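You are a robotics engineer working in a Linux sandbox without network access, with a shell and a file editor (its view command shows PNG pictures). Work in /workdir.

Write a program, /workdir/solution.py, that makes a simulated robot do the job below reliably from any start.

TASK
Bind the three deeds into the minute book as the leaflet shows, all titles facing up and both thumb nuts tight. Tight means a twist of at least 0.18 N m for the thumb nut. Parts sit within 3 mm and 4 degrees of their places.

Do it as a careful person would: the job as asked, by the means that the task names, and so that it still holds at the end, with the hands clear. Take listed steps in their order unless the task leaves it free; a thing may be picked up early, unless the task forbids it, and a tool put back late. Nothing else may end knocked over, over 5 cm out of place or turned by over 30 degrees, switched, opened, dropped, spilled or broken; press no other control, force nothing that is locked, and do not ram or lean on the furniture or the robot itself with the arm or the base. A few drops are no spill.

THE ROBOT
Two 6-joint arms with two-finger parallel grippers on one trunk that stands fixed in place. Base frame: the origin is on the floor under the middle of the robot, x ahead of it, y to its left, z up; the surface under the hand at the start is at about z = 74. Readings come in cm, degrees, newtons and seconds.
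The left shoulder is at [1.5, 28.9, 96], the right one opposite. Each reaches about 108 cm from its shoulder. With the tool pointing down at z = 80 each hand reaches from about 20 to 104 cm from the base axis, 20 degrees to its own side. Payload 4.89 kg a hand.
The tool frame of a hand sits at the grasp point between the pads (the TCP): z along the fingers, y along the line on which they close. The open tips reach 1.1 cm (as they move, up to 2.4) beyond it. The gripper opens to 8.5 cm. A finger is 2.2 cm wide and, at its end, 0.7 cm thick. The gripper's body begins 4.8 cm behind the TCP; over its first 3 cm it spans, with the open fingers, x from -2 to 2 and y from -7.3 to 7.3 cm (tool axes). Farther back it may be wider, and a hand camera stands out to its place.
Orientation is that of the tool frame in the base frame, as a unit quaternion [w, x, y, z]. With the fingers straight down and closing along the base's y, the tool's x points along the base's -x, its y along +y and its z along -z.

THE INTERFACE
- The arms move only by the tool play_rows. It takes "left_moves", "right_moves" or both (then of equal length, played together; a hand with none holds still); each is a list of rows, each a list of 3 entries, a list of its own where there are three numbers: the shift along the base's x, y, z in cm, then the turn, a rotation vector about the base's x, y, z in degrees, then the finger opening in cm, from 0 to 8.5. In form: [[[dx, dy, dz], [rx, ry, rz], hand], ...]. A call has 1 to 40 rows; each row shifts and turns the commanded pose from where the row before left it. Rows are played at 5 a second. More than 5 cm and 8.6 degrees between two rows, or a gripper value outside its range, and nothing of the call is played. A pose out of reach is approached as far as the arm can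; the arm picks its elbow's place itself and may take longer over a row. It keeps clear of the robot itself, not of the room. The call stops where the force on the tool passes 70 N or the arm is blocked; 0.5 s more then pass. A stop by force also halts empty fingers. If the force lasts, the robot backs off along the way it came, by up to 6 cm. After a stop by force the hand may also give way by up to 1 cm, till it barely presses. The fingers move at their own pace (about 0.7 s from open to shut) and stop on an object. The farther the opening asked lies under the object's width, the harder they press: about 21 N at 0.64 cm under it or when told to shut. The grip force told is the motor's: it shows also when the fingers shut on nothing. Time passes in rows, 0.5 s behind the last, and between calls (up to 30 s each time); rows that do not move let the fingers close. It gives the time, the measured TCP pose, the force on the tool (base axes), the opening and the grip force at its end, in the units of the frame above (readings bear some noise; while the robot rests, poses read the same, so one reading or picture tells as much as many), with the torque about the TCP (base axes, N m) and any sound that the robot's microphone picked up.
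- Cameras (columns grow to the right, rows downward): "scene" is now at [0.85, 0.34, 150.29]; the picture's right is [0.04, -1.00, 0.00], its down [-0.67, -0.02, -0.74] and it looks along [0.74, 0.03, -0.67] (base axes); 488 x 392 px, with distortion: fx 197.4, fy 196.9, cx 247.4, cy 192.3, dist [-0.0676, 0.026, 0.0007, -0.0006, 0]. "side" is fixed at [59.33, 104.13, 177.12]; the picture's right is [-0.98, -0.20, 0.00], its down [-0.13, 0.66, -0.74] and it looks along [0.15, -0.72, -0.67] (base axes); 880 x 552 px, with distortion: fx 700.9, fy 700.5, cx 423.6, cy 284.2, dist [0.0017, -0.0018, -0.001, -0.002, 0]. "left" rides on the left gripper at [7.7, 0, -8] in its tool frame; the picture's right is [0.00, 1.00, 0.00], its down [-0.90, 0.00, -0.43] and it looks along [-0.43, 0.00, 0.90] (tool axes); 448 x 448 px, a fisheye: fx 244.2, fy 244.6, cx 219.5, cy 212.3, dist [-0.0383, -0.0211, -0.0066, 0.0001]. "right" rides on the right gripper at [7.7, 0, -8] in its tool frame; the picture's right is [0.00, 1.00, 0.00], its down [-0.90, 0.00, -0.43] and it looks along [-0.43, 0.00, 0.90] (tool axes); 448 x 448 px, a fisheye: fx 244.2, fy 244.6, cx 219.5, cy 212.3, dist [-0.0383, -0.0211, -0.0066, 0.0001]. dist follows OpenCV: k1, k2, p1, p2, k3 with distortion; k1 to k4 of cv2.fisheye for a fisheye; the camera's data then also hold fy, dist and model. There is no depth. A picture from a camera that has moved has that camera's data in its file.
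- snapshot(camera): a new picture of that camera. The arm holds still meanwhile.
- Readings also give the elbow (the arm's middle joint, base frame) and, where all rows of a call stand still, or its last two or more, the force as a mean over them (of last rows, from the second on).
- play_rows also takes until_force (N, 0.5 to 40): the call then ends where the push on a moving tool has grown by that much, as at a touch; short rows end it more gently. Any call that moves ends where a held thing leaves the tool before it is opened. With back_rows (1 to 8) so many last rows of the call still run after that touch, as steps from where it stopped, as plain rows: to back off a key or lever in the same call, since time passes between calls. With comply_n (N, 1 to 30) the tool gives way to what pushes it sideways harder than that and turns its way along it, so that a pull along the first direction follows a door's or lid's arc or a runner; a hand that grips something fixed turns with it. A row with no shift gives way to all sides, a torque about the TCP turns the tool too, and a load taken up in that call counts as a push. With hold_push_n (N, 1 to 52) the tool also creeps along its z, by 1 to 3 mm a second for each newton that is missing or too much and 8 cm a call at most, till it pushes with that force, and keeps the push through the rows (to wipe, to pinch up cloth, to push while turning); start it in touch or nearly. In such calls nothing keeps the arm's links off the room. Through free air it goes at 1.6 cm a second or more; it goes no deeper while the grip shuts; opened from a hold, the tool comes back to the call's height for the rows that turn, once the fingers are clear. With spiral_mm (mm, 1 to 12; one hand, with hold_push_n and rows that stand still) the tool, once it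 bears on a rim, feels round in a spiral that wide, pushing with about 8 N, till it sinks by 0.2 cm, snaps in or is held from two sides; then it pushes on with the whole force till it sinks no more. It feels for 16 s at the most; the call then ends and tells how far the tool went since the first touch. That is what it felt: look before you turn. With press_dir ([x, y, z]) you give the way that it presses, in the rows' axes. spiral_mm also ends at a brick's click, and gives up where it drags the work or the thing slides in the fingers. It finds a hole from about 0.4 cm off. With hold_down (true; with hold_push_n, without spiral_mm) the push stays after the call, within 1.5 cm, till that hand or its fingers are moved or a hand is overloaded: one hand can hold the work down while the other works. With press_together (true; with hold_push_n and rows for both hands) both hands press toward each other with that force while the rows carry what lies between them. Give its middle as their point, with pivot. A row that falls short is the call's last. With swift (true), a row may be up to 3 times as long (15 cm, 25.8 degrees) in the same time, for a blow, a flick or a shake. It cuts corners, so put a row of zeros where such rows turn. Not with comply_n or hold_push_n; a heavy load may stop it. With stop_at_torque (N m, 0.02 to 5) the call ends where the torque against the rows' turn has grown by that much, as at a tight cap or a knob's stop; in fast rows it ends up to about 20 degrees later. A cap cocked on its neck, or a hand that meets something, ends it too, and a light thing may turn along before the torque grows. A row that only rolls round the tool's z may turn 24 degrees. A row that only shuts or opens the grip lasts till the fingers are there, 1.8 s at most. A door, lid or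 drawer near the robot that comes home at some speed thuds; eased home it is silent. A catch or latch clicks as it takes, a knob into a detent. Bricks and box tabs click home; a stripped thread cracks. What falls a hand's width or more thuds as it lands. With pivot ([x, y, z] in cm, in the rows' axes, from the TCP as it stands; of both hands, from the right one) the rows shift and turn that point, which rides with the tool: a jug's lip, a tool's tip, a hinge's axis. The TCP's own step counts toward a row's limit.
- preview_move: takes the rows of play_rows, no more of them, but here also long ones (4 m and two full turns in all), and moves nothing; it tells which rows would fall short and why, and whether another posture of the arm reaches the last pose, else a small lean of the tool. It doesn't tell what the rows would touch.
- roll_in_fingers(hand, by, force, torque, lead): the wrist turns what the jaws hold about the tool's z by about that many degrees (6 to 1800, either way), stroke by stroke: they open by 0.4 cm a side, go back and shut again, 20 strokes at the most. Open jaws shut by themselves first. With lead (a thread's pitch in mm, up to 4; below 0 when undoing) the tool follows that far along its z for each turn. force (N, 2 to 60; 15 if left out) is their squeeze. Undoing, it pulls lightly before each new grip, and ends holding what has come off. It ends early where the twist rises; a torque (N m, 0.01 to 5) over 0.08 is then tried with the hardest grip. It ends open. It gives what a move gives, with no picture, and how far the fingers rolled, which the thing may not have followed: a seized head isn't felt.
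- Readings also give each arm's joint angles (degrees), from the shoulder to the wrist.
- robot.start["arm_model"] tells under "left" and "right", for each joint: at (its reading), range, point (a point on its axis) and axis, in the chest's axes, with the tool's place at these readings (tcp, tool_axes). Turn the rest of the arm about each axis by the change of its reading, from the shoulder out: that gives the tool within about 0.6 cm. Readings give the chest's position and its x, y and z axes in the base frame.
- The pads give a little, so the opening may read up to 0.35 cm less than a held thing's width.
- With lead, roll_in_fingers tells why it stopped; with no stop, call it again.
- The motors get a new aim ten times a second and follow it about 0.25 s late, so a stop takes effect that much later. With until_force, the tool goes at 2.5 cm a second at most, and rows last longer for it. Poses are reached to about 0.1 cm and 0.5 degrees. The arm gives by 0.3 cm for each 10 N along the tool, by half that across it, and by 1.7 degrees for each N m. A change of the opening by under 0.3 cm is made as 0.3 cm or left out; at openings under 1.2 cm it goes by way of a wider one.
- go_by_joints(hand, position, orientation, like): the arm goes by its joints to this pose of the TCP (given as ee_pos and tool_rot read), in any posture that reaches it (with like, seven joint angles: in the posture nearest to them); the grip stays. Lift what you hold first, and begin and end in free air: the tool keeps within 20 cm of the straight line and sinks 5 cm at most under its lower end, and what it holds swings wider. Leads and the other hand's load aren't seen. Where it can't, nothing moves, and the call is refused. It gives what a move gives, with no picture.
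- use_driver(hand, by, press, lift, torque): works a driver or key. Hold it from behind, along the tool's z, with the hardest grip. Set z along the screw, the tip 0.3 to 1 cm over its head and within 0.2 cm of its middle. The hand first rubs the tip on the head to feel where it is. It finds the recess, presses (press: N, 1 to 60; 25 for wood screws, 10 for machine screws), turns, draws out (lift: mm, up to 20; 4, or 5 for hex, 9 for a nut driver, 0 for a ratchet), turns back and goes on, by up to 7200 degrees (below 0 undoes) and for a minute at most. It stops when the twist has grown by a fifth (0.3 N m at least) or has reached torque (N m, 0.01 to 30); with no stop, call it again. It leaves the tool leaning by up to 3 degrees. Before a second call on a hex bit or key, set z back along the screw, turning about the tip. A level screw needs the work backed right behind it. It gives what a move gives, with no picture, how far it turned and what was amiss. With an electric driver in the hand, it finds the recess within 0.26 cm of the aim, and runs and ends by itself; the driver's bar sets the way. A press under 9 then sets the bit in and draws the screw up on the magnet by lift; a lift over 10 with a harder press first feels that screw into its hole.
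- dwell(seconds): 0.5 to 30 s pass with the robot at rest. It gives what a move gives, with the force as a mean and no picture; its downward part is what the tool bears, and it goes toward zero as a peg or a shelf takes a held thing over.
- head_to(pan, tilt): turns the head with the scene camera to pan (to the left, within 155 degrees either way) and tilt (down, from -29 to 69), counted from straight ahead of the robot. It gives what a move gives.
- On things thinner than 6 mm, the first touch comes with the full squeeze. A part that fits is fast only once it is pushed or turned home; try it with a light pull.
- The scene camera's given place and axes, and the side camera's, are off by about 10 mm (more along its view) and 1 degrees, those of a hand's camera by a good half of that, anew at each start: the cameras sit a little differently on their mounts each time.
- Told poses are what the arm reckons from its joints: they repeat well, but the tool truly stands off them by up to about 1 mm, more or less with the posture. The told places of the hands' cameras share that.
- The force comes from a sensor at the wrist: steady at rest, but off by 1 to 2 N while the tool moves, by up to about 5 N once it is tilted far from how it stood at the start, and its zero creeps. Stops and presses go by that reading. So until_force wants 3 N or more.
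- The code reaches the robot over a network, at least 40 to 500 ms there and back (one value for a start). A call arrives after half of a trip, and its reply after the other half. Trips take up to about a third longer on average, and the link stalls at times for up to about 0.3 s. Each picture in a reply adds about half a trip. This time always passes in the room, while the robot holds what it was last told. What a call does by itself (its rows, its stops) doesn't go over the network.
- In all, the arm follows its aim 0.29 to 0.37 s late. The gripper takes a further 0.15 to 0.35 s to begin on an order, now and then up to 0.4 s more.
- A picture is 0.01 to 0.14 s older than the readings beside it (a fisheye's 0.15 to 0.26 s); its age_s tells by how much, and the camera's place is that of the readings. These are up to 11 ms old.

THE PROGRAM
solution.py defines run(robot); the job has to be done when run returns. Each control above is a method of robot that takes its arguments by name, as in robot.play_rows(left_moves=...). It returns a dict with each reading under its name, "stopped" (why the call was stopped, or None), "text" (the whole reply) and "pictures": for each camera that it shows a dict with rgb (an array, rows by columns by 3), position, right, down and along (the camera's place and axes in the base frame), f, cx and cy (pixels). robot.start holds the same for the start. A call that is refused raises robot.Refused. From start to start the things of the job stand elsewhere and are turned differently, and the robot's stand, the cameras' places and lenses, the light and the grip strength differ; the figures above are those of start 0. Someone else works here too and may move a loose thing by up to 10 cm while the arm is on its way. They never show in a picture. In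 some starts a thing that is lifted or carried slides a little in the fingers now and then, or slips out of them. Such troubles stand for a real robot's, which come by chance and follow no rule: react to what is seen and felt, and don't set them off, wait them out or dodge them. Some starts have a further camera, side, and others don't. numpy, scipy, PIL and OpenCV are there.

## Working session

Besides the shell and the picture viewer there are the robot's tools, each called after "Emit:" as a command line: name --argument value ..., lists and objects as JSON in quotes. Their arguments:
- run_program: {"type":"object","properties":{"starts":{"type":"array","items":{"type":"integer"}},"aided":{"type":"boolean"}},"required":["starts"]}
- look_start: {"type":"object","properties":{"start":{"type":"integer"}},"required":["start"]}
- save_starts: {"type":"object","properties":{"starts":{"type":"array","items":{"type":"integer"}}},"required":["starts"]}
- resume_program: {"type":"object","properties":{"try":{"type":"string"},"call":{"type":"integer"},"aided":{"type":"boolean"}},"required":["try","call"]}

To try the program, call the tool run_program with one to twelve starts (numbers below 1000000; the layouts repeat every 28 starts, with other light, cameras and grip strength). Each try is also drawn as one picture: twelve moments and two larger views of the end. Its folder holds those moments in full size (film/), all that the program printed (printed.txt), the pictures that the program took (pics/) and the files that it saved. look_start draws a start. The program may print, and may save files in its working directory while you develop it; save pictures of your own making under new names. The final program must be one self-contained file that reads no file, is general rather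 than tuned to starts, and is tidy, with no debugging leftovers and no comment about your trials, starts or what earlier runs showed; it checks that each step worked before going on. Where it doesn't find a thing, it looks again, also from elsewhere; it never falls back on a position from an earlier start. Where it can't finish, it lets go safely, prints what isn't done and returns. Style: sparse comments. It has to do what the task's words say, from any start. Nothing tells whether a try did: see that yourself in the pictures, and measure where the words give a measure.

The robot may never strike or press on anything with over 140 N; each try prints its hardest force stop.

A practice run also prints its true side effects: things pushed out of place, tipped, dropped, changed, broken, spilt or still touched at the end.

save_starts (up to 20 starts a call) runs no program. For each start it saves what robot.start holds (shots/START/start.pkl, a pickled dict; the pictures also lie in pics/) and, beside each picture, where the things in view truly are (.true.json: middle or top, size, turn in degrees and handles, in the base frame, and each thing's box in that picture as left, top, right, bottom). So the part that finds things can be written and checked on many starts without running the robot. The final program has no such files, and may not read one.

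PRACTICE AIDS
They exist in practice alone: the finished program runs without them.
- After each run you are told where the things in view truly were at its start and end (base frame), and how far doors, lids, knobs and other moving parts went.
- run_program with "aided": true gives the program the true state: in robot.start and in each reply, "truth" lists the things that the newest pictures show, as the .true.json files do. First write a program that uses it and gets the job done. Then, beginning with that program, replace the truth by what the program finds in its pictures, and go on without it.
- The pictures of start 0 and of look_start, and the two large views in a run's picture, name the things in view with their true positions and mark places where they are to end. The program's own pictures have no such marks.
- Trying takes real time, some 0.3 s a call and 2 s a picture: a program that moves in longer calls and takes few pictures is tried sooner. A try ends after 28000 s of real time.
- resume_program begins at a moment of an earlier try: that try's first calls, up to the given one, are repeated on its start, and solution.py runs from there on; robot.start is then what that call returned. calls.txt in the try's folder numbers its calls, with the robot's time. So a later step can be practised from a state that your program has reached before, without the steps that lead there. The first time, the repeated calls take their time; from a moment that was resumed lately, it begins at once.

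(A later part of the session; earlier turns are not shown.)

```bash
cd /workdir && ls && wc -l src/* && cat dev/build.sh && cat src/a_base.py src/b_arm.py
```

```text
__pycache__
dev
pics
runs
shots
solution.py
src
start0
w
   74 src/a_base.py
  177 src/b_arm.py
   91 src/c_view.py
   39 src/d_marks.py
  134 src/e_find.py
   59 src/f_grasp.py
  541 src/g_job.py
 1115 total
#!/bin/bash
cd /workdir
if [ "$1" = final ]; then cat src/*.py > solution.py; else
cat src/[a-f]*.py dev/dbg.py src/[g-z]*.py dev/dbg2.py $1 > solution.py; fi
python3 -m py_compile solution.py && wc -l solution.py
"""Binds the three deeds into the minute book. Lengths in cm, angles in degrees, base frame."""
from collections import namedtuple
from contextlib import suppress
from itertools import product

import cv2
import numpy as np
from scipy.ndimage import gaussian_filter1d, map_coordinates
from scipy.optimize import least_squares
from scipy.spatial.transform import Rotation

TABLE, BOARD, COVER, BAR_TOP, POST_TOP, CARRY = 74.0, 79.4, 81.6, 82.6, 83.4, 87.0
SAG, HOVER, MOST_TWIST = .3, .35, .35
UP = np.array([0, 0, 1.0])
DOWN = np.diag([-1.0, 1, -1])
EYE = np.array([7.7, 0, -8])
EYE_AXES = np.array([[0, -.9026, -.4305], [1, 0, 0], [0, -.4305, .9026]])

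# top and holes are heights in the rack; rim leads from the colour's border to the middle of the top edge.
Plate = namedtuple('Plate', 'name length thick top holes rim hue spread depth')
PLATES = [Plate('yellow deed', 29.7, .6, 96, 76.2, .3, -80, 9, .25),
          Plate('green deed', 29.7, .6, 96, 76.2, .3, -134, 15, .14),
          Plate('blue deed', 29.7, .6, 96, 76.2, .3, 127, 25, .06),
          Plate('red cover', 30.7, .4, 97, 76.7, -.2, 0, 14, .22)]
# low is the fingertips' height over the ground; rolls and shifts are the liberties that a grip may take.
Part = namedtuple('Part', 'name length width height low rolls shifts')
BAR = Part('clamp bar', 16, 2, 1, .22, (0, 5, -5), (0,))
NUT = Part('thumb nut', 2.5, 2.5, 1.6, .35, (0, 5, -5, 10, -10), (0, .7, 1.5))
UPTURNED = NUT._replace(name='upturned nut')
TIPPED = NUT._replace(name='tipped nut', width=1.6, height=2.5, low=.6)
Found = namedtuple('Found', 'point yaw score part', defaults=[None])
Grasp = namedtuple('Grasp', 'cost twist lean P T')
Plan = namedtuple('Plan', 'cost arm hold drag start end')


class Trouble(Exception):
    pass


def rot(x=0, y=0, z=0):
    return Rotation.from_rotvec([x, y, z], degrees=True).as_matrix()


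def turn_of(R):
    return Rotation.from_matrix(R).as_rotvec(degrees=True)


def heading(v):
    return np.degrees(np.arctan2(v[1], v[0]))


def toward(azimuth):
    return rot(z=azimuth)[:, 0]


def at(point, z):
    return np.array([point[0], point[1], z], float)


def leaning(azimuth, tilt, roll=0):
    """Tool axes with the fingers tilted from straight down toward the azimuth."""
    return rot(z=azimuth) @ rot(y=-tilt) @ rot(z=roll) @ DOWN


def norm(v):
    return np.linalg.norm(v, axis=-1)


def spiral(pitch, radius):
    """Level offsets, about a pitch apart, outward from zero."""
    radii = pitch * np.sqrt(np.arange(np.pi * (radius / pitch) ** 2) / np.pi)
    return [r * toward(360 * r / pitch) for r in radii]


class Arm:
    """An arm with its commanded pose (P, T), its finger opening and its camera."""

    def __init__(self, robot, name):
        self.robot, self.name = robot, name
        self.side = 1 if name == 'right' else -1
        self.base = np.array([6, -42 * self.side, 96])
        self.reply, self.gap, self.crossed = robot.start, 8.5, False
        self.mount, self.cast = np.zeros(6), np.zeros(2)
        self.P, self.T = self.measured()

    def read(self, key):
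        return np.array(self.reply[f'{self.name}_{key}'])

    def measured(self):
        return self.read('ee_pos'), Rotation.from_quat(np.roll(self.read('tool_rot'), -1)).as_matrix()

    def solve(self, P, T, flip=1):
        """Joint angles, reach to spare and height of the forearm's end; flip picks the wrist's posture."""
        mirror = np.array([1, self.side, 1])
        x, z = T[:, 0] * mirror, T[:, 2] * mirror
        wrist = (P - self.base) * mirror - 24.2 * z
        pan = np.arctan2(wrist[1], wrist[0]) - np.arcsin(min(1, 13.4 / norm(wrist[:2])))
        ahead, aside = np.array([np.cos(pan), np.sin(pan), 0]), np.array([-np.sin(pan), np.cos(pan), 0])
        pitch = np.arctan2(flip * z @ ahead, flip * z[2]) - np.pi / 2
        link = np.sin(pitch) * ahead + np.cos(pitch) * UP
        end = wrist - 10 * link
        span = np.hypot(end @ ahead, end[2])
        elbow = np.arccos(np.clip((span ** 2 - 42.5 ** 2 - 39.2 ** 2) / (2 * 42.5 * 39.2), -1, 1))
        lift = np.arctan2(end @ ahead, end[2]) - np.arctan2(39.2 * np.sin(elbow), 42.5 + 39.2 * np.cos(elbow))
        joints = [pan, lift, 0, elbow, (lift + elbow + np.pi / 2 - pitch + 1.3) % (2 * np.pi) - 1.3,
                  flip * np.arccos(np.clip(z @ aside, -1, 1)), np.arctan2(np.cross(x, link) @ z, -link @ x)]
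        return np.degrees(joints), 81.7 - span, end[2] + 96

    def spare(self, P, T, flip=1):
        return self.solve(P, T, flip)[1]

    def bearing(self, point):
        return heading(point - self.base)

    def within_reach(self, P, T, back=None, spare=1.5):
        back = toward(self.bearing(P)) if back is None else back
        for k in np.arange(0, 50, .5):
            if self.spare(P - k * back, T) > spare:
                return P - k * back, T
        raise Trouble(f'a pose is out of the {self.name} arm\'s reach')

    def vantage(self, target, eye, azimuth, back=None):
        """A pose with the camera at eye, or as near as reach allows, and the target clear of the fingers."""
        for k in range(50):
            place = eye - k * toward(self.bearing(eye) if back is None else back)
            ray = target - place
            T = leaning(azimuth, np.clip(heading([-ray[2], ray @ toward(azimuth)]) - 8, 0, 45))
            if self.spare(place - T @ EYE, T) > 1.5:
                break
        return place - T @ EYE, T

    def move(self, *way, gap=None, step=4.0, turn=7.5, **options):
        """Goes straight through the poses; returns whether it got to the last one."""
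        self.gap = self.gap if gap is None else gap
        (P, T), (P0, T0), rows = (self.P, self.T), (self.P, self.T), []
        for P1, T1 in way:
            spin = turn_of(T1 @ T0.T)
            n = max(1, int(np.ceil(max(norm(P1 - P0) / step, norm(spin) / turn) - 1e-6)))
            for k in np.arange(1, n + 1) / n:
                by = np.round(P0 + k * (P1 - P0) - P, 2)
                about = np.round(turn_of(rot(*k * spin) @ T0 @ T.T), 1)
                rows.append([by.tolist(), about.tolist(), self.gap])
                P, T = P + by, rot(*about) @ T
            P0, T0 = P1, T1
        for i in range(0, len(rows), 40):
            self.reply = self.robot.play_rows(**{f'{self.name}_moves': rows[i:i + 40]}, **options)
            if self.reply['stopped'] or 'out of reach' in self.reply['text']:
                self.P, self.T = self.measured()
                return False
        self.P, self.T = P, T
        return True

    def shift(self, by, **options):
        return self.move((self.P + by, self.T), **options)

    def travel(self, *way, **options):
        """A move through free air, which has to arrive."""
        for _ in range(3):
            if self.move(*way, **options):
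                P, T = self.measured()
                if norm(P - self.P) < .3 and norm(turn_of(T @ self.T.T)) < .9:
                    return
                self.P, self.T, way = P, T, way[-1:]
            else:
                break
        raise Trouble(f'the {self.name} arm did not get through ({self.reply["stopped"] or "out of reach"})')

    def sweep(self, P, T, **options):
        """Travels between poses with the fingers downward, twisting the way that the wrist's range allows."""
        def numbers(P, T):
            axis = np.cross(T[:, 2], UP)
            lean = axis / (norm(axis) + 1e-9) * heading([-T[2, 2], norm(axis)])
            twist, joints = heading(rot(*-lean) @ T[:, 1]) - 90, self.solve(P, T)[0]
            return np.r_[P, lean, twist + 360 * round((self.side * (joints[0] - joints[6]) - twist) / 360)]

        a, b = numbers(self.P, self.T), numbers(P, T)
        n = int(max(norm((b - a)[:3]) / 3.8, norm((b - a)[3:]) / 7.2)) + 1
        way = [self.within_reach(x[:3], rot(*x[3:6]) @ rot(z=x[6]) @ DOWN, spare=.5) for x in np.linspace(a, b, n + 1)[1:-1]]
        self.travel(*way, (P, T), **options)

    def crossing(self):
        """The way by which the wrist flips over, from fingers down to fingers level."""
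        way = []
        for roll in range(0, 113, 7):
            T = rot(x=self.side * roll) @ DOWN
            way.append((np.array([50, -28.6 * self.side, 102 + 44 * max(toward(roll)[0], .25)]) + 24.2 * T[:, 2], T))
        return way

    def rise(self, z):
        if self.P[2] < z - .1:
            self.travel(*(self.within_reach(at(self.P, h), self.T, spare=min(.5, self.spare(self.P, self.T) - .2))
                          for h in np.linspace(self.P[2], z, int((z - self.P[2]) / 3.5) + 2)[1:]))

    def park(self):
        home = np.array([55, -50 * self.side, 112.])
        if norm(self.P - home) < 1:
            return
        self.rise(104)
        if self.crossed:
            self.travel(*self.crossing()[max(0, int((90 - self.read('joint angles')[5]) / 7))::-1])
            self.crossed = False
        self.sweep(home, DOWN)

    def swivel(self, axis, azimuth, step=7, **options):
        """Turns the hand about the upright line through axis until it leans toward the azimuth."""
        angle = azimuth - heading(self.T[:, 2])
        turns = [rot(z=a) for a in np.linspace(0, angle, int(abs(angle) / step) + 2)[1:]]
        return self.move(*((axis + R @ (self.P - axis), R @ self.T) for R in turns), **options)

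    def touch(self, P, force=6, step=.5):
        """Moves gently to P; returns how far short of it something stopped the hand."""
        return 0 if self.move((P, self.T), step=step, until_force=force) else norm(self.P - P)

    def give(self):
        return self.measured()[0] - self.P

    def feel_down(self, drops, blocked):
        """Lowers a part over the posts, feeling round for them wherever it is blocked."""
        for drop in drops:
            centre = self.P - drop * UP
            for offset in spiral(.14, .5):
                if not self.move((centre + offset, self.T), step=.25):
                    return False
                if not blocked():
                    break
            else:
                return False
        return True

    def settle(self, within=.07):
        """Trims the hand, free of load, onto its commanded pose."""
        goal = self.P, self.T
        for _ in range(4):
            P, T = self.measured()
            askew = norm(turn_of(T @ goal[1].T)) > .45
            if norm(P - goal[0]) < within and not askew:
                break
            self.P, self.T = P, T if askew else goal[1]
            self.move(goal)

    def grip(self, gap):
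        self.move((self.P, self.T), (self.P, self.T), gap=gap)
        return float(self.read('finger_gap'))

    def calibrate(self, mount, cast):
        self.mount, self.cast = mount, self.cast + cast

    def look(self):
        return View(self.robot.snapshot(camera=self.name)['pictures'][self.name], self.mount, self.cast)
```

```bash
cd /workdir && cat src/c_view.py src/d_marks.py
```

```text
class View:
    """A picture from a hand's fisheye; mount corrects the camera's told place and axes."""

    def __init__(self, picture, mount, cast):
        self.rgb = picture['rgb'].astype(np.float32)
        level = np.log(cv2.GaussianBlur(self.rgb, (0, 0), .6) + 8)
        self.chroma = level[..., [0, 2]] - level[..., 1:2] - np.float32(cast)
        self.told = np.array(picture['position'])
        self.told_axes = Rotation.from_matrix(np.c_[picture['right'], picture['down'], picture['along']]).as_matrix()
        self.focal = np.array([picture['f'], picture['fy']])
        self.middle = np.array([picture['cx'], picture['cy']])
        self.lens = [*picture['dist'][::-1], 1]
        self.remount(mount)

    def remount(self, mount):
        self.eye, self.axes = self.told + self.told_axes @ mount[:3], self.told_axes @ rot(*mount[3:])

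    def pixels(self, points):
        c = (points - self.eye) @ self.axes
        r = norm(c[..., :2]) + 1e-9
        angle = np.minimum(np.arctan2(r, c[..., 2]), 1.25)
        return c[..., :2] * (angle * np.polyval(self.lens, angle ** 2) / r)[..., None] * self.focal + self.middle

    def flat(self, centre, R, half, res, image=None):
        """The patch of a plane round centre: rows run along R's x, columns along its y."""
        a, b = (np.arange(-round(h / res), round(h / res) + 1) * res for h in half)
        uv = self.pixels(centre + a[:, None, None] * R[:, 0] + b[:, None] * R[:, 1]).astype(np.float32)
        if image is None:
            return cv2.remap(self.rgb, uv[..., 0], uv[..., 1], cv2.INTER_CUBIC).clip(0, 255)
        return cv2.remap(image, uv[..., 0], uv[..., 1], cv2.INTER_LINEAR)


def board_outline(centre, yaw):
    """Points on the back board's edge and their outward normals."""
    points, normals = [], []
    for s in (1, -1):
        for y in np.linspace(-14.6, 14.6, 30):
            points.append([11 * s, y, 0])
            normals.append([s, 0, 0])
        for x in np.linspace(-10.3, 10.3, 22):
            points.append([x, 15.35 * s, 0])
            normals.append([0, s, 0])
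    R = rot(z=yaw)
    return at(centre, BOARD) + np.array(points) @ R.T, np.array(normals) @ R.T


def trace_edge(view, points, normals, reach):
    """The steepest fall from cream to brass within reach (pixels) of each outline point."""
    uv = view.pixels(points)
    along = view.pixels(points + .05 * np.cross(normals, UP)) - uv
    along /= norm(along)[:, None] + 1e-9
    out = along[:, ::-1] * [1, -1]
    out *= np.sign(((view.pixels(points + .05 * normals) - uv) * out).sum(1))[:, None]
    steps = np.arange(-reach - 2, reach + 2.01, .25)
    lines = [uv[:, None] + steps[:, None] * out[:, None] + k * along[:, None] for k in (-1.5, -.5, .5, 1.5)]
    profile = np.mean([map_coordinates(view.rgb[..., 2], line.T[::-1], order=1).T for line in lines], 0)
    fall = -4 * gaussian_filter1d(profile, 2.5, axis=1, order=1)
    i, n = fall[:, 8:-8].argmax(1) + 8, np.arange(len(uv))
    a, b, c = fall[n, i - 1], fall[n, i], fall[n, i + 1]
    offset = steps[i] + .25 * np.clip(.5 * (a - c) / (a - 2 * b + c - 1e-9), -1, 1)
    good = (b > 6) & (i > 8) & (i < len(steps) - 9) & (norm(uv - view.middle) < 205)
    return uv + offset[:, None] * out, out, good


def fit_board(views, board, fixed=False):
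    """The board and the camera's mount that fit its outline in all views; the score is the share that fits."""
    def roughly(view, mount):
        view.remount(mount)
        return find_board(view, board.point, 6, board.yaw + np.arange(-5, 6))

    mounts = [np.array([0, 0, depth, 0, 0, 0]) for depth in np.arange(-4, 4.1, .8)]
    x = np.r_[board.point[:2], board.yaw, max(mounts, key=lambda mount: sum(roughly(view, mount).score for view in views)), 0]
    for reach in (6, 5, 3, 2):
        seen = []
        for view in views:
            view.remount(x[3:9])
            guess = roughly(view, x[3:9])[:2] if reach == 6 else (x[:2], x[2])
            seen.append(trace_edge(view, *board_outline(*guess), reach))

        def misfit(x):
            points, errors = board_outline(x[:2], x[2])[0], []
            for view, (uv, out, good) in zip(views, seen):
                view.remount(x[3:9])
                errors.append((((view.pixels(points) - uv) * out).sum(1) + x[9])[good])
            return np.r_[np.concatenate(errors), .3 * x[3:], 3 * fixed * (x[:3] - [*board.point[:2], board.yaw])]

        fit = least_squares(misfit, x, loss='soft_l1' if reach > 3 else 'cauchy', f_scale=.4)
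        x = fit.x
    return Found(at(x, BOARD), x[2], np.sum(np.abs(fit.fun[:-10]) < .6) / (104 * len(views))), x[3:9]


FINE = .02
RADIUS = np.hypot(*np.mgrid[-35:36, -35:36]) * FINE


def mean_over(image, mask):
    return cv2.filter2D(image, -1, mask.astype(np.float32) / mask.sum())


def best_pair(scores, centre, R, swing):
    """The two points 8 cm apart, within swing of R's y, that score best together, and the lower score."""
    rows, cols = scores[0].shape
    best = (-np.inf,)
    for across in range(-round(swing / FINE), round(swing / FINE) + 1, 4):
        apart = round(np.sqrt((8 / FINE) ** 2 - across ** 2))
        a, b = max(0, -across), rows - max(0, across)
        both = np.minimum(scores[0][a:b, :-apart], scores[1][a + across:b + across, apart:])
        i, j = np.unravel_index(both.argmax(), both.shape)
        if both[i, j] > best[0]:
            best = both[i, j], (i + a, j), (i + a + across, j + apart)
    points = []
    for score, (i, j) in zip(scores, best[1:]):
        i, j = max(i - 11, 0), max(j - 11, 0)
        near = score[i:i + 23, j:j + 23]
        di, dj = np.unravel_index(near.argmax(), near.shape)
        points.append(centre + R @ [i + di - rows // 2, j + dj - cols // 2, 0] * FINE)
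    return np.array(points), best[0]


def find_holes(view, centre, R, reach):
    """A part's two holes in the plane through centre, or None."""
    patch = cv2.GaussianBlur(view.flat(centre, R, (reach + .7, reach + 4.7), FINE), (0, 0), 1.5)
    ground = cv2.medianBlur(patch.astype(np.uint8), 75).astype(np.float32)
    odd = np.minimum(norm(np.log((patch + 10) / (ground + 10))) / .5, 1)
    score = mean_over(odd, RADIUS < .35) - mean_over(odd, (RADIUS > .38) & (RADIUS < .6))
    score = score[30:-30, 30:-30]
    points, quality = best_pair([score, score], centre, R, min(reach, 2))
    return points if quality > .25 and abs(norm(points[1] - points[0]) - 8) < .42 else None
```

```bash
cd /workdir && cat src/e_find.py src/f_grasp.py
```

```text
def window(half, res):
    """The offsets of the cells of a level square patch."""
    n = round(half / res)
    return np.dstack([*np.mgrid[-n:n + 1, -n:n + 1] * res, np.zeros((2 * n + 1,) * 2)])


def peak(score, centre, reach, res, allowed=None, yaw=0):
    """The best score within reach of a level patch's centre, and its place."""
    cells = window(len(score) // 2 * res, res)
    points = centre + cells @ rot(z=yaw).T
    score = np.where((abs(cells).max(2) <= reach) & (allowed(points) if allowed else True), score, -np.inf)
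    return score.max(), points[np.unravel_index(score.argmax(), score.shape)]


def search(view, image, pattern, size, centre, reach, yaws, res, allowed=None):
    """The level pose near centre at which pattern scores best.

    pattern gets a function that averages the image over a box (x0, x1, y0, y1) in the pose's axes.
    """
    best = Found(centre, 0, -np.inf)
    n, pad = round(reach / res), [round(s / res) + 1 for s in size]
    for yaw in yaws:
        R = rot(z=yaw)
        total = cv2.integral(view.flat(centre, R, [(n + p) * res for p in pad], res, image), sdepth=cv2.CV_64F)

        def box(x0, x1, y0, y1):
            i, k, j, l = (round(v / res) + p for v, p in zip((x0, x1, y0, y1), np.repeat(pad, 2)))
            corner = [total[a:a + 2 * n + 1, b:b + 2 * n + 1] for a in (i, k + 1) for b in (j, l + 1)]
            return (corner[0] - corner[1] - corner[2] + corner[3]) / ((k + 1 - i) * (l + 1 - j))

        score, point = peak(pattern(box), centre, reach + res, res, allowed, yaw)
        if score > best.score:
            best = Found(point, yaw, score)
    return best


def find_cast(view, book):
    """The colour that the grey table round the book has in this camera."""
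    patch = view.flat(at(book, TABLE), np.eye(3), (20, 30), .5, view.chroma)
    x, y = np.abs(np.mgrid[-40:41, -60:61]) / 2
    patch = patch[(x > 16) | (y > 20)]
    return np.median(patch[np.argsort(norm(patch - [.04, -.1]))[:len(patch) // 3]], 0)


def find_board(view, centre, reach, yaws):
    """The cream back board inside its brass rim."""
    def pattern(box):
        steps = [box(9.4, 10.4, -14, 14) - box(11.1, 11.7, -14, 14), box(-10.4, -9.4, -14, 14) - box(-11.7, -11.1, -14, 14),
                 box(-10, 10, 13.8, 14.8) - box(-10, 10, 15.5, 16), box(-10, 10, -14.8, -13.8) - box(-10, 10, -16, -15.5)]
        return (np.min(steps, 0) + np.mean(steps, 0)) / 2

    return search(view, np.log(view.rgb[..., 2] + 8), pattern, (12, 16.5), at(centre, BOARD), reach, yaws, .25)


def likeness(view, plate):
    off = (heading(view.chroma.T).T - plate.hue + 180) % 360 - 180
    return np.clip(2 - np.abs(off) / plate.spread, 0, 1) * np.clip(norm(view.chroma) / plate.depth - 1, 0, 1)


def find_plate(view, plate, centre, reach, side):
    """A plate standing near centre with its face to that side, by the near half of its top edge."""
    def pattern(box):
        def band(x0, x1, y0, y1):
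            return box(x0, x1, *sorted((side * y0, side * y1)))

        face = np.minimum(band(1, 7, .1, 1.6), band(7, 14, .1, 1.6))
        beyond = np.maximum(band(0, 7, -.8, -.1), band(7, 14, -.8, -.1))
        return face - beyond + .4 * (band(.1, 2, .1, .6) - band(-2, -.1, .1, .6) - 1)

    like, end = likeness(view, plate), at(centre, plate.top) - [14, 0, 0]
    point, yaw, _ = search(view, like, pattern, (14, 1.6), end, reach, range(-36, 37, 3), .3)
    point, yaw, score = search(view, like, pattern, (14, 1.6), point, 1.5, yaw + np.arange(-3, 3.1, .5), .08)
    return Found(point + rot(z=yaw) @ [plate.length / 2, -side * plate.rim, 0], yaw, score)


def brass_patch(view, centre, half, res):
    """How much each cell of a level patch looks like brass, or like glare amid brass."""
    red, blue = cv2.split(view.flat(centre, np.eye(3), (half, half), res, view.chroma))
    brass = np.clip((-blue - red.clip(0) - .1) / .22, 0, 1)
    glare = np.clip((view.flat(centre, np.eye(3), (half, half), res)[..., 1] - 170) / 30, 0, 1)
    amid = cv2.morphologyEx(brass, cv2.MORPH_CLOSE, np.uint8(window(1, res)[2] < .95))
    return np.maximum(brass, np.minimum(amid, glare))


def nut_pose(view, point):
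    """How the nut near point lies: its top is smooth, its side knurled, and its hole is left of its yaw."""
    def fit(shape):
        return peak(mean_over(patch - .5, shape) * shape.mean(), point, .6, .04)

    def side_view(along, across):
        return (abs(across) < .9) & (abs(along) < np.where(across < .5, 1.3, .75))

    patch, cells = brass_patch(view, point, 2.4, .04), window(1.6, .04)
    roundness, middle = fit(norm(cells) < 1.33)
    shade = np.log(view.flat(middle, np.eye(3), (1.6, 1.6), .04)[..., 1] + 8)
    detail = cv2.GaussianBlur(shade, (0, 0), 1.5) - cv2.GaussianBlur(shade, (0, 0), 4)
    sides = {yaw: fit(side_view(cells @ toward(yaw), cells @ toward(yaw + 90))) for yaw in range(0, 360, 5)}
    yaw = max(sides, key=lambda yaw: sides[yaw][0])
    if detail[norm(cells) < .7].std() < .028 and roundness > .85 * sides[yaw][0]:
        return middle, 0, NUT
    return (middle, 0, UPTURNED) if roundness > 1.15 * sides[yaw][0] else (sides[yaw][1], yaw, TIPPED)


def find_nut(view, centre, reach, allowed=None):
    """A lone spot of brass on the surface at centre's height."""
    patch, cells = brass_patch(view, centre + 1.1 * UP, reach + 2.4, .2), window(2.4, .2)
    ring, sector = abs(norm(cells) - 2.05) < .35, heading(cells.T).T // 45 % 8
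    around = np.sort([mean_over(patch, ring & (sector == k)) for k in range(8)], 0)[5:].mean(0)
    score, point = peak(mean_over(patch, norm(cells) < 1.05) - around, centre + 1.1 * UP, reach, .2, allowed)
    if score < .45:
        return None
    point, yaw, part = nut_pose(view, point)
    return Found(at(point, centre[2]), yaw, score, part)


def find_bar(view, centre, reach, allowed=None):
    """A plain grey strip with two dark holes, on the surface at centre's height."""
    image = np.dstack([np.log(view.rgb.mean(2) + 25), norm(view.chroma)])

    def pattern(box):
        holes = []
        for x in (-4, 4):
            around = [box(x - 1.6, x - .8, -.4, .4), box(x + .8, x + 1.6, -.4, .4), box(x - .3, x + .3, .6, .7) + .06, box(x - .3, x + .3, -.7, -.6) + .06]
            holes.append((np.min(around, 0) - box(x - .2, x + .2, -.2, .2))[..., 0])
        strip = np.array([box(x, x + 2, -.6, .6) for x in (-7.5, -3, -1, 1, 5.5)])
        return np.min(holes, 0) - .2 * np.ptp(strip[..., 0], axis=0) - np.maximum(strip[..., 1].max(0) - .15, 0)

    point, yaw, score = search(view, image, pattern, (7.5, 1), centre + UP, reach, range(0, 180, 3), .2, allowed)
    if score < 0:
        return None
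    point, yaw, score = search(view, image, pattern, (7.5, 1), point, .5, yaw + np.arange(-3, 3.1, .5), .05)
    return Found(at(point, centre[2]), yaw, score, BAR) if score > .13 else None


def tip(gap):
    """How far the fingertips reach beyond the TCP."""
    return np.interp(gap, [0, 2, 3, 4, 6, 8.5], [2.4, 2.33, 2.27, 2.17, 1.85, 1.1])


def pinch(spot, T, gap):
    """The TCP's place when the pads' lowest edge or corner straddles spot."""
    corners = np.array([[x, y, tip(gap)] for x in (-1.1, 1.1) for y in (-gap / 2, gap / 2)]) @ T.T
    low = corners[:, 2].min()
    offset = np.average(corners, 0, np.exp((low - corners[:, 2]) / .35))
    return spot - at(offset - T[:, 1] * (offset @ T[:, 1]), low)


def gripper_shape(gap):
    """Points on the outside of the gripper and its camera, in the tool frame."""
    behind = np.arange(-tip(gap), 14, .5)
    wide = np.interp(behind, [-2.3, -1, 1.7, 2.2, 7.5, 10], [*gap / 2 + np.array([.8, 1.3, 1.3, 3]), 6.8, 4.6])
    thick = np.interp(behind, [1.7, 2.2, 7, 8], [1.1, 1.9, 2.2, 5.4])
    body = [np.c_[x * thick, y * wide, -behind] for x in (-1, 0, 1) for y in (-1, 0, 1) if x or y]
    camera = [[x, y, z] for x in (6, 8, 10) for y in (-2, 0, 2) for z in (-7, -10.6)]
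    return np.vstack([points[points[:, 2] < -2] if not points[0, 1] else points for points in body] + [camera])


class Block:
    """A box standing on the floor; top is the middle of its upper face."""

    def __init__(self, top, yaw, length, width):
        self.top, self.axes, self.half = top, rot(z=yaw), np.array([length, width]) / 2

    def beside(self, points):
        return (np.abs((points - self.top) @ self.axes[:, :2]) - self.half).max(-1)

    def clearance(self, points):
        return np.maximum(self.beside(points), points[:, 2] - self.top[2]).min()


def block_of(found):
    return Block(found.point + found.part.height * UP, found.yaw, found.part.length, found.part.width)


def grasps(arm, spot, gap, twists, blocks, leans=(0, 15, -15, 30, -30, 42, -42), rolls=(0,), shifts=(0,)):
    """Ways to bring the fingertips down on spot, the best first."""
    shape, ways = gripper_shape(gap), []
    for twist, lean in product(twists, leans):
        for roll, shift in product(rolls, shifts):
            T = rot(z=twist) @ rot(y=-lean) @ rot(x=roll) @ DOWN
            P = pinch(spot - shift * np.sign(lean) * toward(twist), T, gap)
            joints, spare, _ = arm.solve(P, T)
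            if arm.spare(at(P, CARRY + 2.5), T) < .6 or abs(joints[6]) > 150 or not 39 < joints[5] < 141:
                continue
            room = min(block.clearance(P + shape @ T.T) for block in blocks if block.top[2] > spot[2])
            if room > .4:
                cost = 3 * max(0, 1.3 - room) + .01 * abs(lean) + .1 * abs(roll) + shift + .003 * abs(joints[6]) + .1 * max(0, 5 - spare)
                ways.append(Grasp(cost, twist, lean, P, T))
            if not -2 < room < 1.3:
                break
    return sorted(ways, key=lambda way: way.cost)
```

```bash
cd /workdir && sed -n 1,290p src/g_job.py
```

```text
class Binder:
    def __init__(self, robot):
        self.arms = self.left, self.right = Arm(robot, 'left'), Arm(robot, 'right')
        self.book = self.yaw = self.B = self.overview = None
        self.racks, self.misses, self.ready, self.barred = {}, [], [], False

    def place(self, x, y, z):
        """A point given in the book's axes: x toward the posts, y to the left."""
        return at(self.book + self.B @ [x, y, 0], z)

    def other(self, arm):
        return self.left if arm is self.right else self.right

    def look_over(self, y):
        self.right.park()
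        self.left.rise(104)
        self.left.sweep(np.array([62, y, 124.]), leaning(0, 15), gap=8.5)
        return self.left.look()

    def survey(self):
        """Finds the book, and calibrates both hand cameras on its back board."""
        for y in (18, 0, 35, -15):
            view = self.look_over(y)
            board = find_board(view, [84, y], 30, range(-30, 31, 2))
            if board.score > .3:
                break
        else:
            raise Trouble('the book was not found')
        for arm in self.arms:
            self.other(arm).park()
            views = []
            for tilt, roll, distance in ((10, 0, 36), (25, 80, 36), (25, -80, 36), (35, -150, 30)):
                T = leaning(arm.bearing(board.point), tilt, roll * arm.side)
                P = board.point - T @ (distance * EYE_AXES @ [0, -.21, .98] + EYE)
                arm.sweep(*arm.within_reach(at(P, max(P[2], 103)), T, spare=2), gap=8.5)
                views.append(arm.look())
            fitted, mount = fit_board(views, board, fixed=arm is self.right)
            if fitted.score < .45:
                raise Trouble('the back board was not seen well enough')
            board = fitted if arm is self.left else Found(*((a + b) / 2 for a, b in zip(board, fitted)))
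            arm.calibrate(mount, find_cast(view if arm is self.left else views[0], board.point))
        self.right.park()
        self.book, self.yaw, self.B = board.point, board.yaw, rot(z=board.yaw)

    # The deeds and the cover

    def locate(self, plate):
        """The arm on the plate's side, and the plate as that hand's camera sees it from close by."""
        for y in (None, 0, 14, -14):
            if y is not None:
                self.overview = self.look_over(self.book[1] + y)
            if self.overview is None:
                continue
            found, arm = max(((find_plate(self.overview, plate, self.place(0, -36 * arm.side, 0), 22, arm.side), arm)
                              for arm in self.arms), key=lambda pair: pair[0].score)
            for _ in range(3):
                if found.score < .45:
                    break
                self.other(arm).park()
                arm.rise(104)
                R, before = rot(z=found.yaw), found.point
                arm.sweep(*arm.vantage(before + R @ [-8, 0, 0], before + R @ [-12, 9 * arm.side, 21], found.yaw, found.yaw), gap=3)
                found = find_plate(arm.look(), plate, before, 14, arm.side)
                if found.score > .55 and norm(found.point - before) < 4:
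                    return arm, found
        raise Trouble(f'the {plate.name} was not found')

    def plan_plate(self, arm, plate, centre, yaw):
        """The grip on the top edge that best suits both the rack and the book.

        Gives the reach to spare, the grip's pose, the tool's axes over the book and the holes in the tool frame.
        """
        plans = []
        for lean in sorted(range(-20, 31), key=abs):
            T = leaning(yaw, lean)
            P = centre + T[:, 2]
            level = self.B @ rot(y=4) @ rot(z=-arm.side * lean) @ rot(y=-90) @ rot(z=-90 * arm.side) @ DOWN
            holes = (at(centre, plate.holes) - P) @ T - SAG * UP @ level
            spare = min(arm.spare(self.place(9.3, 0, z) - level @ holes, level, -1) for z in (82.2, 84.3))
            plans.append((min(spare, arm.spare(P, T) + .3, 3), P, T, level, holes))
        return max(plans, key=lambda plan: plan[0])

    def grip_plate(self, arm, plate, P, T, yaw):
        back = toward(yaw)
        arm.sweep(*arm.within_reach(P + 9 * UP, T, back, .3), gap=3)
        arm.travel(arm.within_reach(P + 4.5 * UP, T, back, .3))
        if arm.touch(P) > .3 or abs(arm.grip(0) - plate.thick + .1) > .35:
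            arm.grip(3)
            raise Trouble(f'the {plate.name} was missed')

    def draw_nearer(self, arm, plate, found):
        """Slides a plate along its slot where no one grip reaches both the rack and the book."""
        back = toward(found.yaw)
        for by in np.arange(0, 6, .5):
            if self.plan_plate(arm, plate, found.point - by * back, found.yaw)[0] > 1:
                break
        if by:
            T = max((leaning(found.yaw, lean) for lean in range(0, 31, 3)), key=lambda T: min(2, arm.spare(found.point + T[:, 2], T)))
            P = found.point + T[:, 2]
            self.grip_plate(arm, plate, P, T, found.yaw)
            arm.move((P + .3 * UP, T), (P + .3 * UP - by * back, T), (P - by * back, T), step=.3)
            arm.grip(3)
            arm.rise(104)
        return found._replace(point=found.point - by * back)

    def watching(self, eye):
        """A pose for the free hand that looks down on the posts from behind the held plate."""
        poses = []
        for azimuth in range(-45, 46, 5):
            for tilt in range(25, 46, 5):
                for roll in (155, 165, 175, -175, -165):
                    T = leaning(azimuth, tilt, roll)
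                    for back in range(14):
                        P = self.place(9.3, 0, POST_TOP + 20) - back * toward(azimuth) - T @ EYE
                        joints, spare, height = eye.solve(P, T)
                        if spare > 1.5:
                            if height > 105 and 0 < joints[6] < 170:
                                poses.append((back + .02 * (abs(azimuth) + tilt - abs(roll)), P, T, azimuth))
                            break
        if not poses:
            raise Trouble('the posts cannot be watched')
        _, P, T, azimuth = min(poses, key=lambda pose: pose[0])
        return (at(P - 8 * toward(azimuth), 108), T), (P, T)

    def align(self, arm, eye, holes, thick):
        """Brings the held part's holes over the posts, as the eye's camera sees them."""
        posts = self.place(9.3, 0, POST_TOP + HOVER + thick)
        for attempt in range(6):
            view, (P, T) = eye.look(), arm.measured()
            centre = at(posts, (P + T @ holes)[2] + thick / 2)
            seen = find_holes(view, centre, self.B, 2.2)
            seen = find_holes(view, centre, self.B, 4.5) if seen is None else seen
            if seen is None:
                return False
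            middle, askew = seen.mean(0), heading((seen[1] - seen[0]) @ self.B) - 90
            if attempt and abs(askew) < .4 and norm((middle - posts)[:2]) < .08:
                break
            R = rot(z=-askew if abs(askew) > .4 else 0)
            if not arm.move((posts + R @ (arm.P - middle), R @ arm.T), step=1):
                return False
        return True

    def thread(self, arm, eye, holes, thick, strain, limit):
        """Lowers the held part over both posts; it is blocked where strain has grown by the limit."""
        for aside in (.6, -.6, 1.2, -1.2):
            aligned = self.align(arm, eye, holes, thick)
            above, free = arm.P + .3 * UP, strain()
            if aligned and arm.feel_down((.8, .4, .35, .35), lambda: strain() - free > limit):
                return
            if arm.read('finger_gap') < .2:
                break
            arm.move((at(arm.P, above[2]), arm.T), (above + self.B @ [-.5, aside, 0], arm.T), step=.5)
        raise Trouble('the holes did not go onto the posts')

    def lay(self, plate):
        arm, found = self.locate(plate)
        self.racks.setdefault(arm.name, {}).setdefault(plate.name, found)
        found, eye = self.draw_nearer(arm, plate, found), self.other(arm)
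        _, P, T, level, holes = self.plan_plate(arm, plate, found.point, found.yaw)
        approach, watch = self.watching(eye)
        self.grip_plate(arm, plate, P, T, found.yaw)
        arm.travel(*(arm.within_reach(P + z * UP, T, toward(found.yaw), .3) for z in (1.5, 4, 7, 12, 17, 22, 26)))
        arm.crossed = True
        P = self.place(9.3, 0, POST_TOP + 1) - level @ holes
        behind, laid = P + self.B @ [-6, 0, 1], False
        try:
            arm.travel(*arm.crossing())
            arm.travel((behind + 19 * UP, level), (behind, level), step=3, turn=6)
            eye.sweep(*approach, gap=8.5)
            eye.travel(watch)
            arm.travel((P, level), step=2)
            self.thread(arm, eye, holes, plate.thick, lambda: -arm.read('torque') @ self.B[:, 1], .25)
            arm.grip(plate.thick + .6)
            arm.shift(self.B @ [-4.5, 0, 0], step=.5)
        except Trouble as trouble:
            print(f'{trouble}; letting go')
            self.let_go(arm)
        if norm(eye.P - watch[0]) < 1:
            laid = self.shows(eye.look(), plate)
            eye.travel(approach)
        eye.park()
        arm.park()
        if not laid:
            raise Trouble(f'the {plate.name} does not lie on the book')

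    def shows(self, view, plate):
        """Whether the plate tops the stack, with both posts through it."""
        def colour(y, z, half):
            return view.flat(self.place(9.3, y, z), self.B, half, .05, likeness(view, plate))

        return colour(0, COVER, (.6, 12)).mean() > .5 and all(colour(y, POST_TOP - .3, (.4, .4)).min() < .5 for y in (-4, 4))

    def let_go(self, arm):
        """Sets down whatever the hand still holds, and opens it."""
        if arm.gap == 0:
            if arm.grip(0) > .2:
                arm.touch(arm.within_reach(at(arm.P, TABLE + 2), arm.T, spare=0)[0], force=4)
            arm.grip(float(arm.read('finger_gap')) + 1.2)
            if arm.crossed:
                arm.shift(-5 * arm.T[:, 2], step=.5)

    # The clamp bar and the nuts

    def furniture(self):
        """The plinth, the stack, the bar's place, the leaflet's ground, the posts and the racks."""
        blocks = [Block(self.book - .3 * UP, self.yaw, 23.9, 32.6), Block(at(self.book, COVER), self.yaw, 22.2, 30.9),
                  Block(self.place(9.3, 0, BAR_TOP), self.yaw, 2.2, 16.2), Block(self.place(38, 0, 101), self.yaw, 40, 70),
                  *(Block(self.place(9.3, y, POST_TOP + 1), self.yaw, 2.5, 2.5) for y in (-4, 4))]
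        for plates in self.racks.values():
            centre, yaw = np.mean([p.point for p in plates.values()], 0), np.mean([p.yaw for p in plates.values()])
            blocks.append(Block(at(centre, TABLE + 1), yaw, 24.5, 15.4))
            blocks += [Block(at(centre + y * toward(yaw + 90), 80), yaw, 24.5, 3.5) for y in (-4.5, 4.5)]
        return blocks

    def spot(self, view, part, centre, reach, avoid=()):
        """A loose part at about centre's height, the table's or the cover's."""
        def allowed(points):
            if centre[2] >= COVER:
                free = (blocks[1].beside(points) < 0) & (blocks[4].beside(points) > .5) & (blocks[5].beside(points) > .5)
            else:
                at_rim = points + (view.eye - points) * (BOARD - points[..., 2:]) / (view.eye - points)[..., 2:]
                free = np.all([block.beside(points) > .3 for block in blocks if block.top[2] > TABLE + 2], 0)
                free &= (blocks[0].beside(at_rim) > .3) & ((points - self.book) @ self.B[:, 0] > -30)
            return free & np.all([norm((points - point)[..., :2]) > 2 for point in avoid], 0)

        blocks = self.furniture()
        found = (find_bar if part is BAR else find_nut)(view, centre, reach, allowed)
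        if not found or part is BAR:
            return found
        under = [block.top[2] for block in blocks if block.beside(found.point) < 0 and block.top[2] < centre[2] + 1.1]
        return found._replace(point=at(found.point, max(under, default=TABLE)))

    def spot_all(self, view, centre, reach, avoid):
        first = self.spot(view, NUT, centre, reach, avoid)
        second = first and self.spot(view, NUT, centre, reach, [*avoid, first.point])
        return [found for found in (first, second, self.spot(view, BAR, centre, reach, avoid)) if found]

    def look_down(self, arm, eye, target, twist=None, gap=8.5):
        self.other(arm).park()
        arm.rise(CARRY + 2.5)
        arm.sweep(*arm.vantage(target, eye, self.yaw if twist is None else twist), gap=gap)
        return arm.look()

    def scan_cover(self):
        view = self.look_down(self.left, self.place(-9, 0, 112), at(self.book, COVER))
        self.ready = self.spot_all(view, at(self.book, COVER), 16, [])
        return view

    def scan_table(self, part):
        """Looks for a part from one place after another; gives it and the other parts round it."""
        for arm, x, y, z in [(self.left, -17, 20, 122), (self.right, -17, -20, 122), (self.left, -8, 40, 118),
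                             (self.right, -8, -40, 118), (self.left, -24, 0, 110), (self.left, 0, -22, 110), (self.left, 4, 22, 110)]:
            centre = self.place(max(x, -8), y, TABLE)
            view = self.look_down(arm, self.place(x, y, z), centre)
            found = self.spot(view, part, centre, 32, self.misses)
            if found:
                return found, self.spot_all(view, at(found.point, TABLE), 12, [found.point])
        self.misses = []
        raise Trouble(f'no {part.name} was found')

    def look_closer(self, arm, found, twist):
        view = self.look_down(arm, at(found.point, 98), found.point, twist, found.part.width + 1)
        seen = self.spot(view, found.part, found.point, 2)
        if not seen:
            self.misses.append(found.point)
            raise Trouble(f'the {found.part.name} is not where it was seen')
        return seen

    def seize(self, arm, part, P, T):
        """Comes down on a part and grips it; gives the TCP's place."""
        arm.sweep(*arm.within_reach(at(P, CARRY + 2.5), T, spare=.3), gap=part.width + 1)
        arm.travel((at(P, max(P[2] + 2.5, CARRY)), T))
        arm.settle(.1)
        short = arm.touch(P)
        if 0 < short < .4:
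            arm.shift(.15 * UP)
        if short >= .4 or abs(arm.grip(0) - part.width + .05) > .3:
            arm.grip(part.width + 1)
            raise Trouble(f'the {part.name} was missed')
        return arm.measured()[0]

    def plan_fetch(self, arms, found, near):
        """The best way to bring a part onto the cover, as near its middle as there is room."""
        part, both = found.part, np.array([0, 180])
        spots = [(0, -3.5), (0, 3.5), (-1.5, -11), (-7, -11), (-1.5, 11), (-7, 11), (-6, 0)]
        if part is BAR:
            holds, spots = [(part, found.yaw + both, self.yaw + 90 + both)], [(-6, 0), (-2, 0), (3, 0)]
        elif part is TIPPED:
            holds = [(part._replace(width=width), found.yaw + turn + both, self.yaw + turn + both)
                     for width, turn in ((part.width, 0), (part.length, 90))]
```

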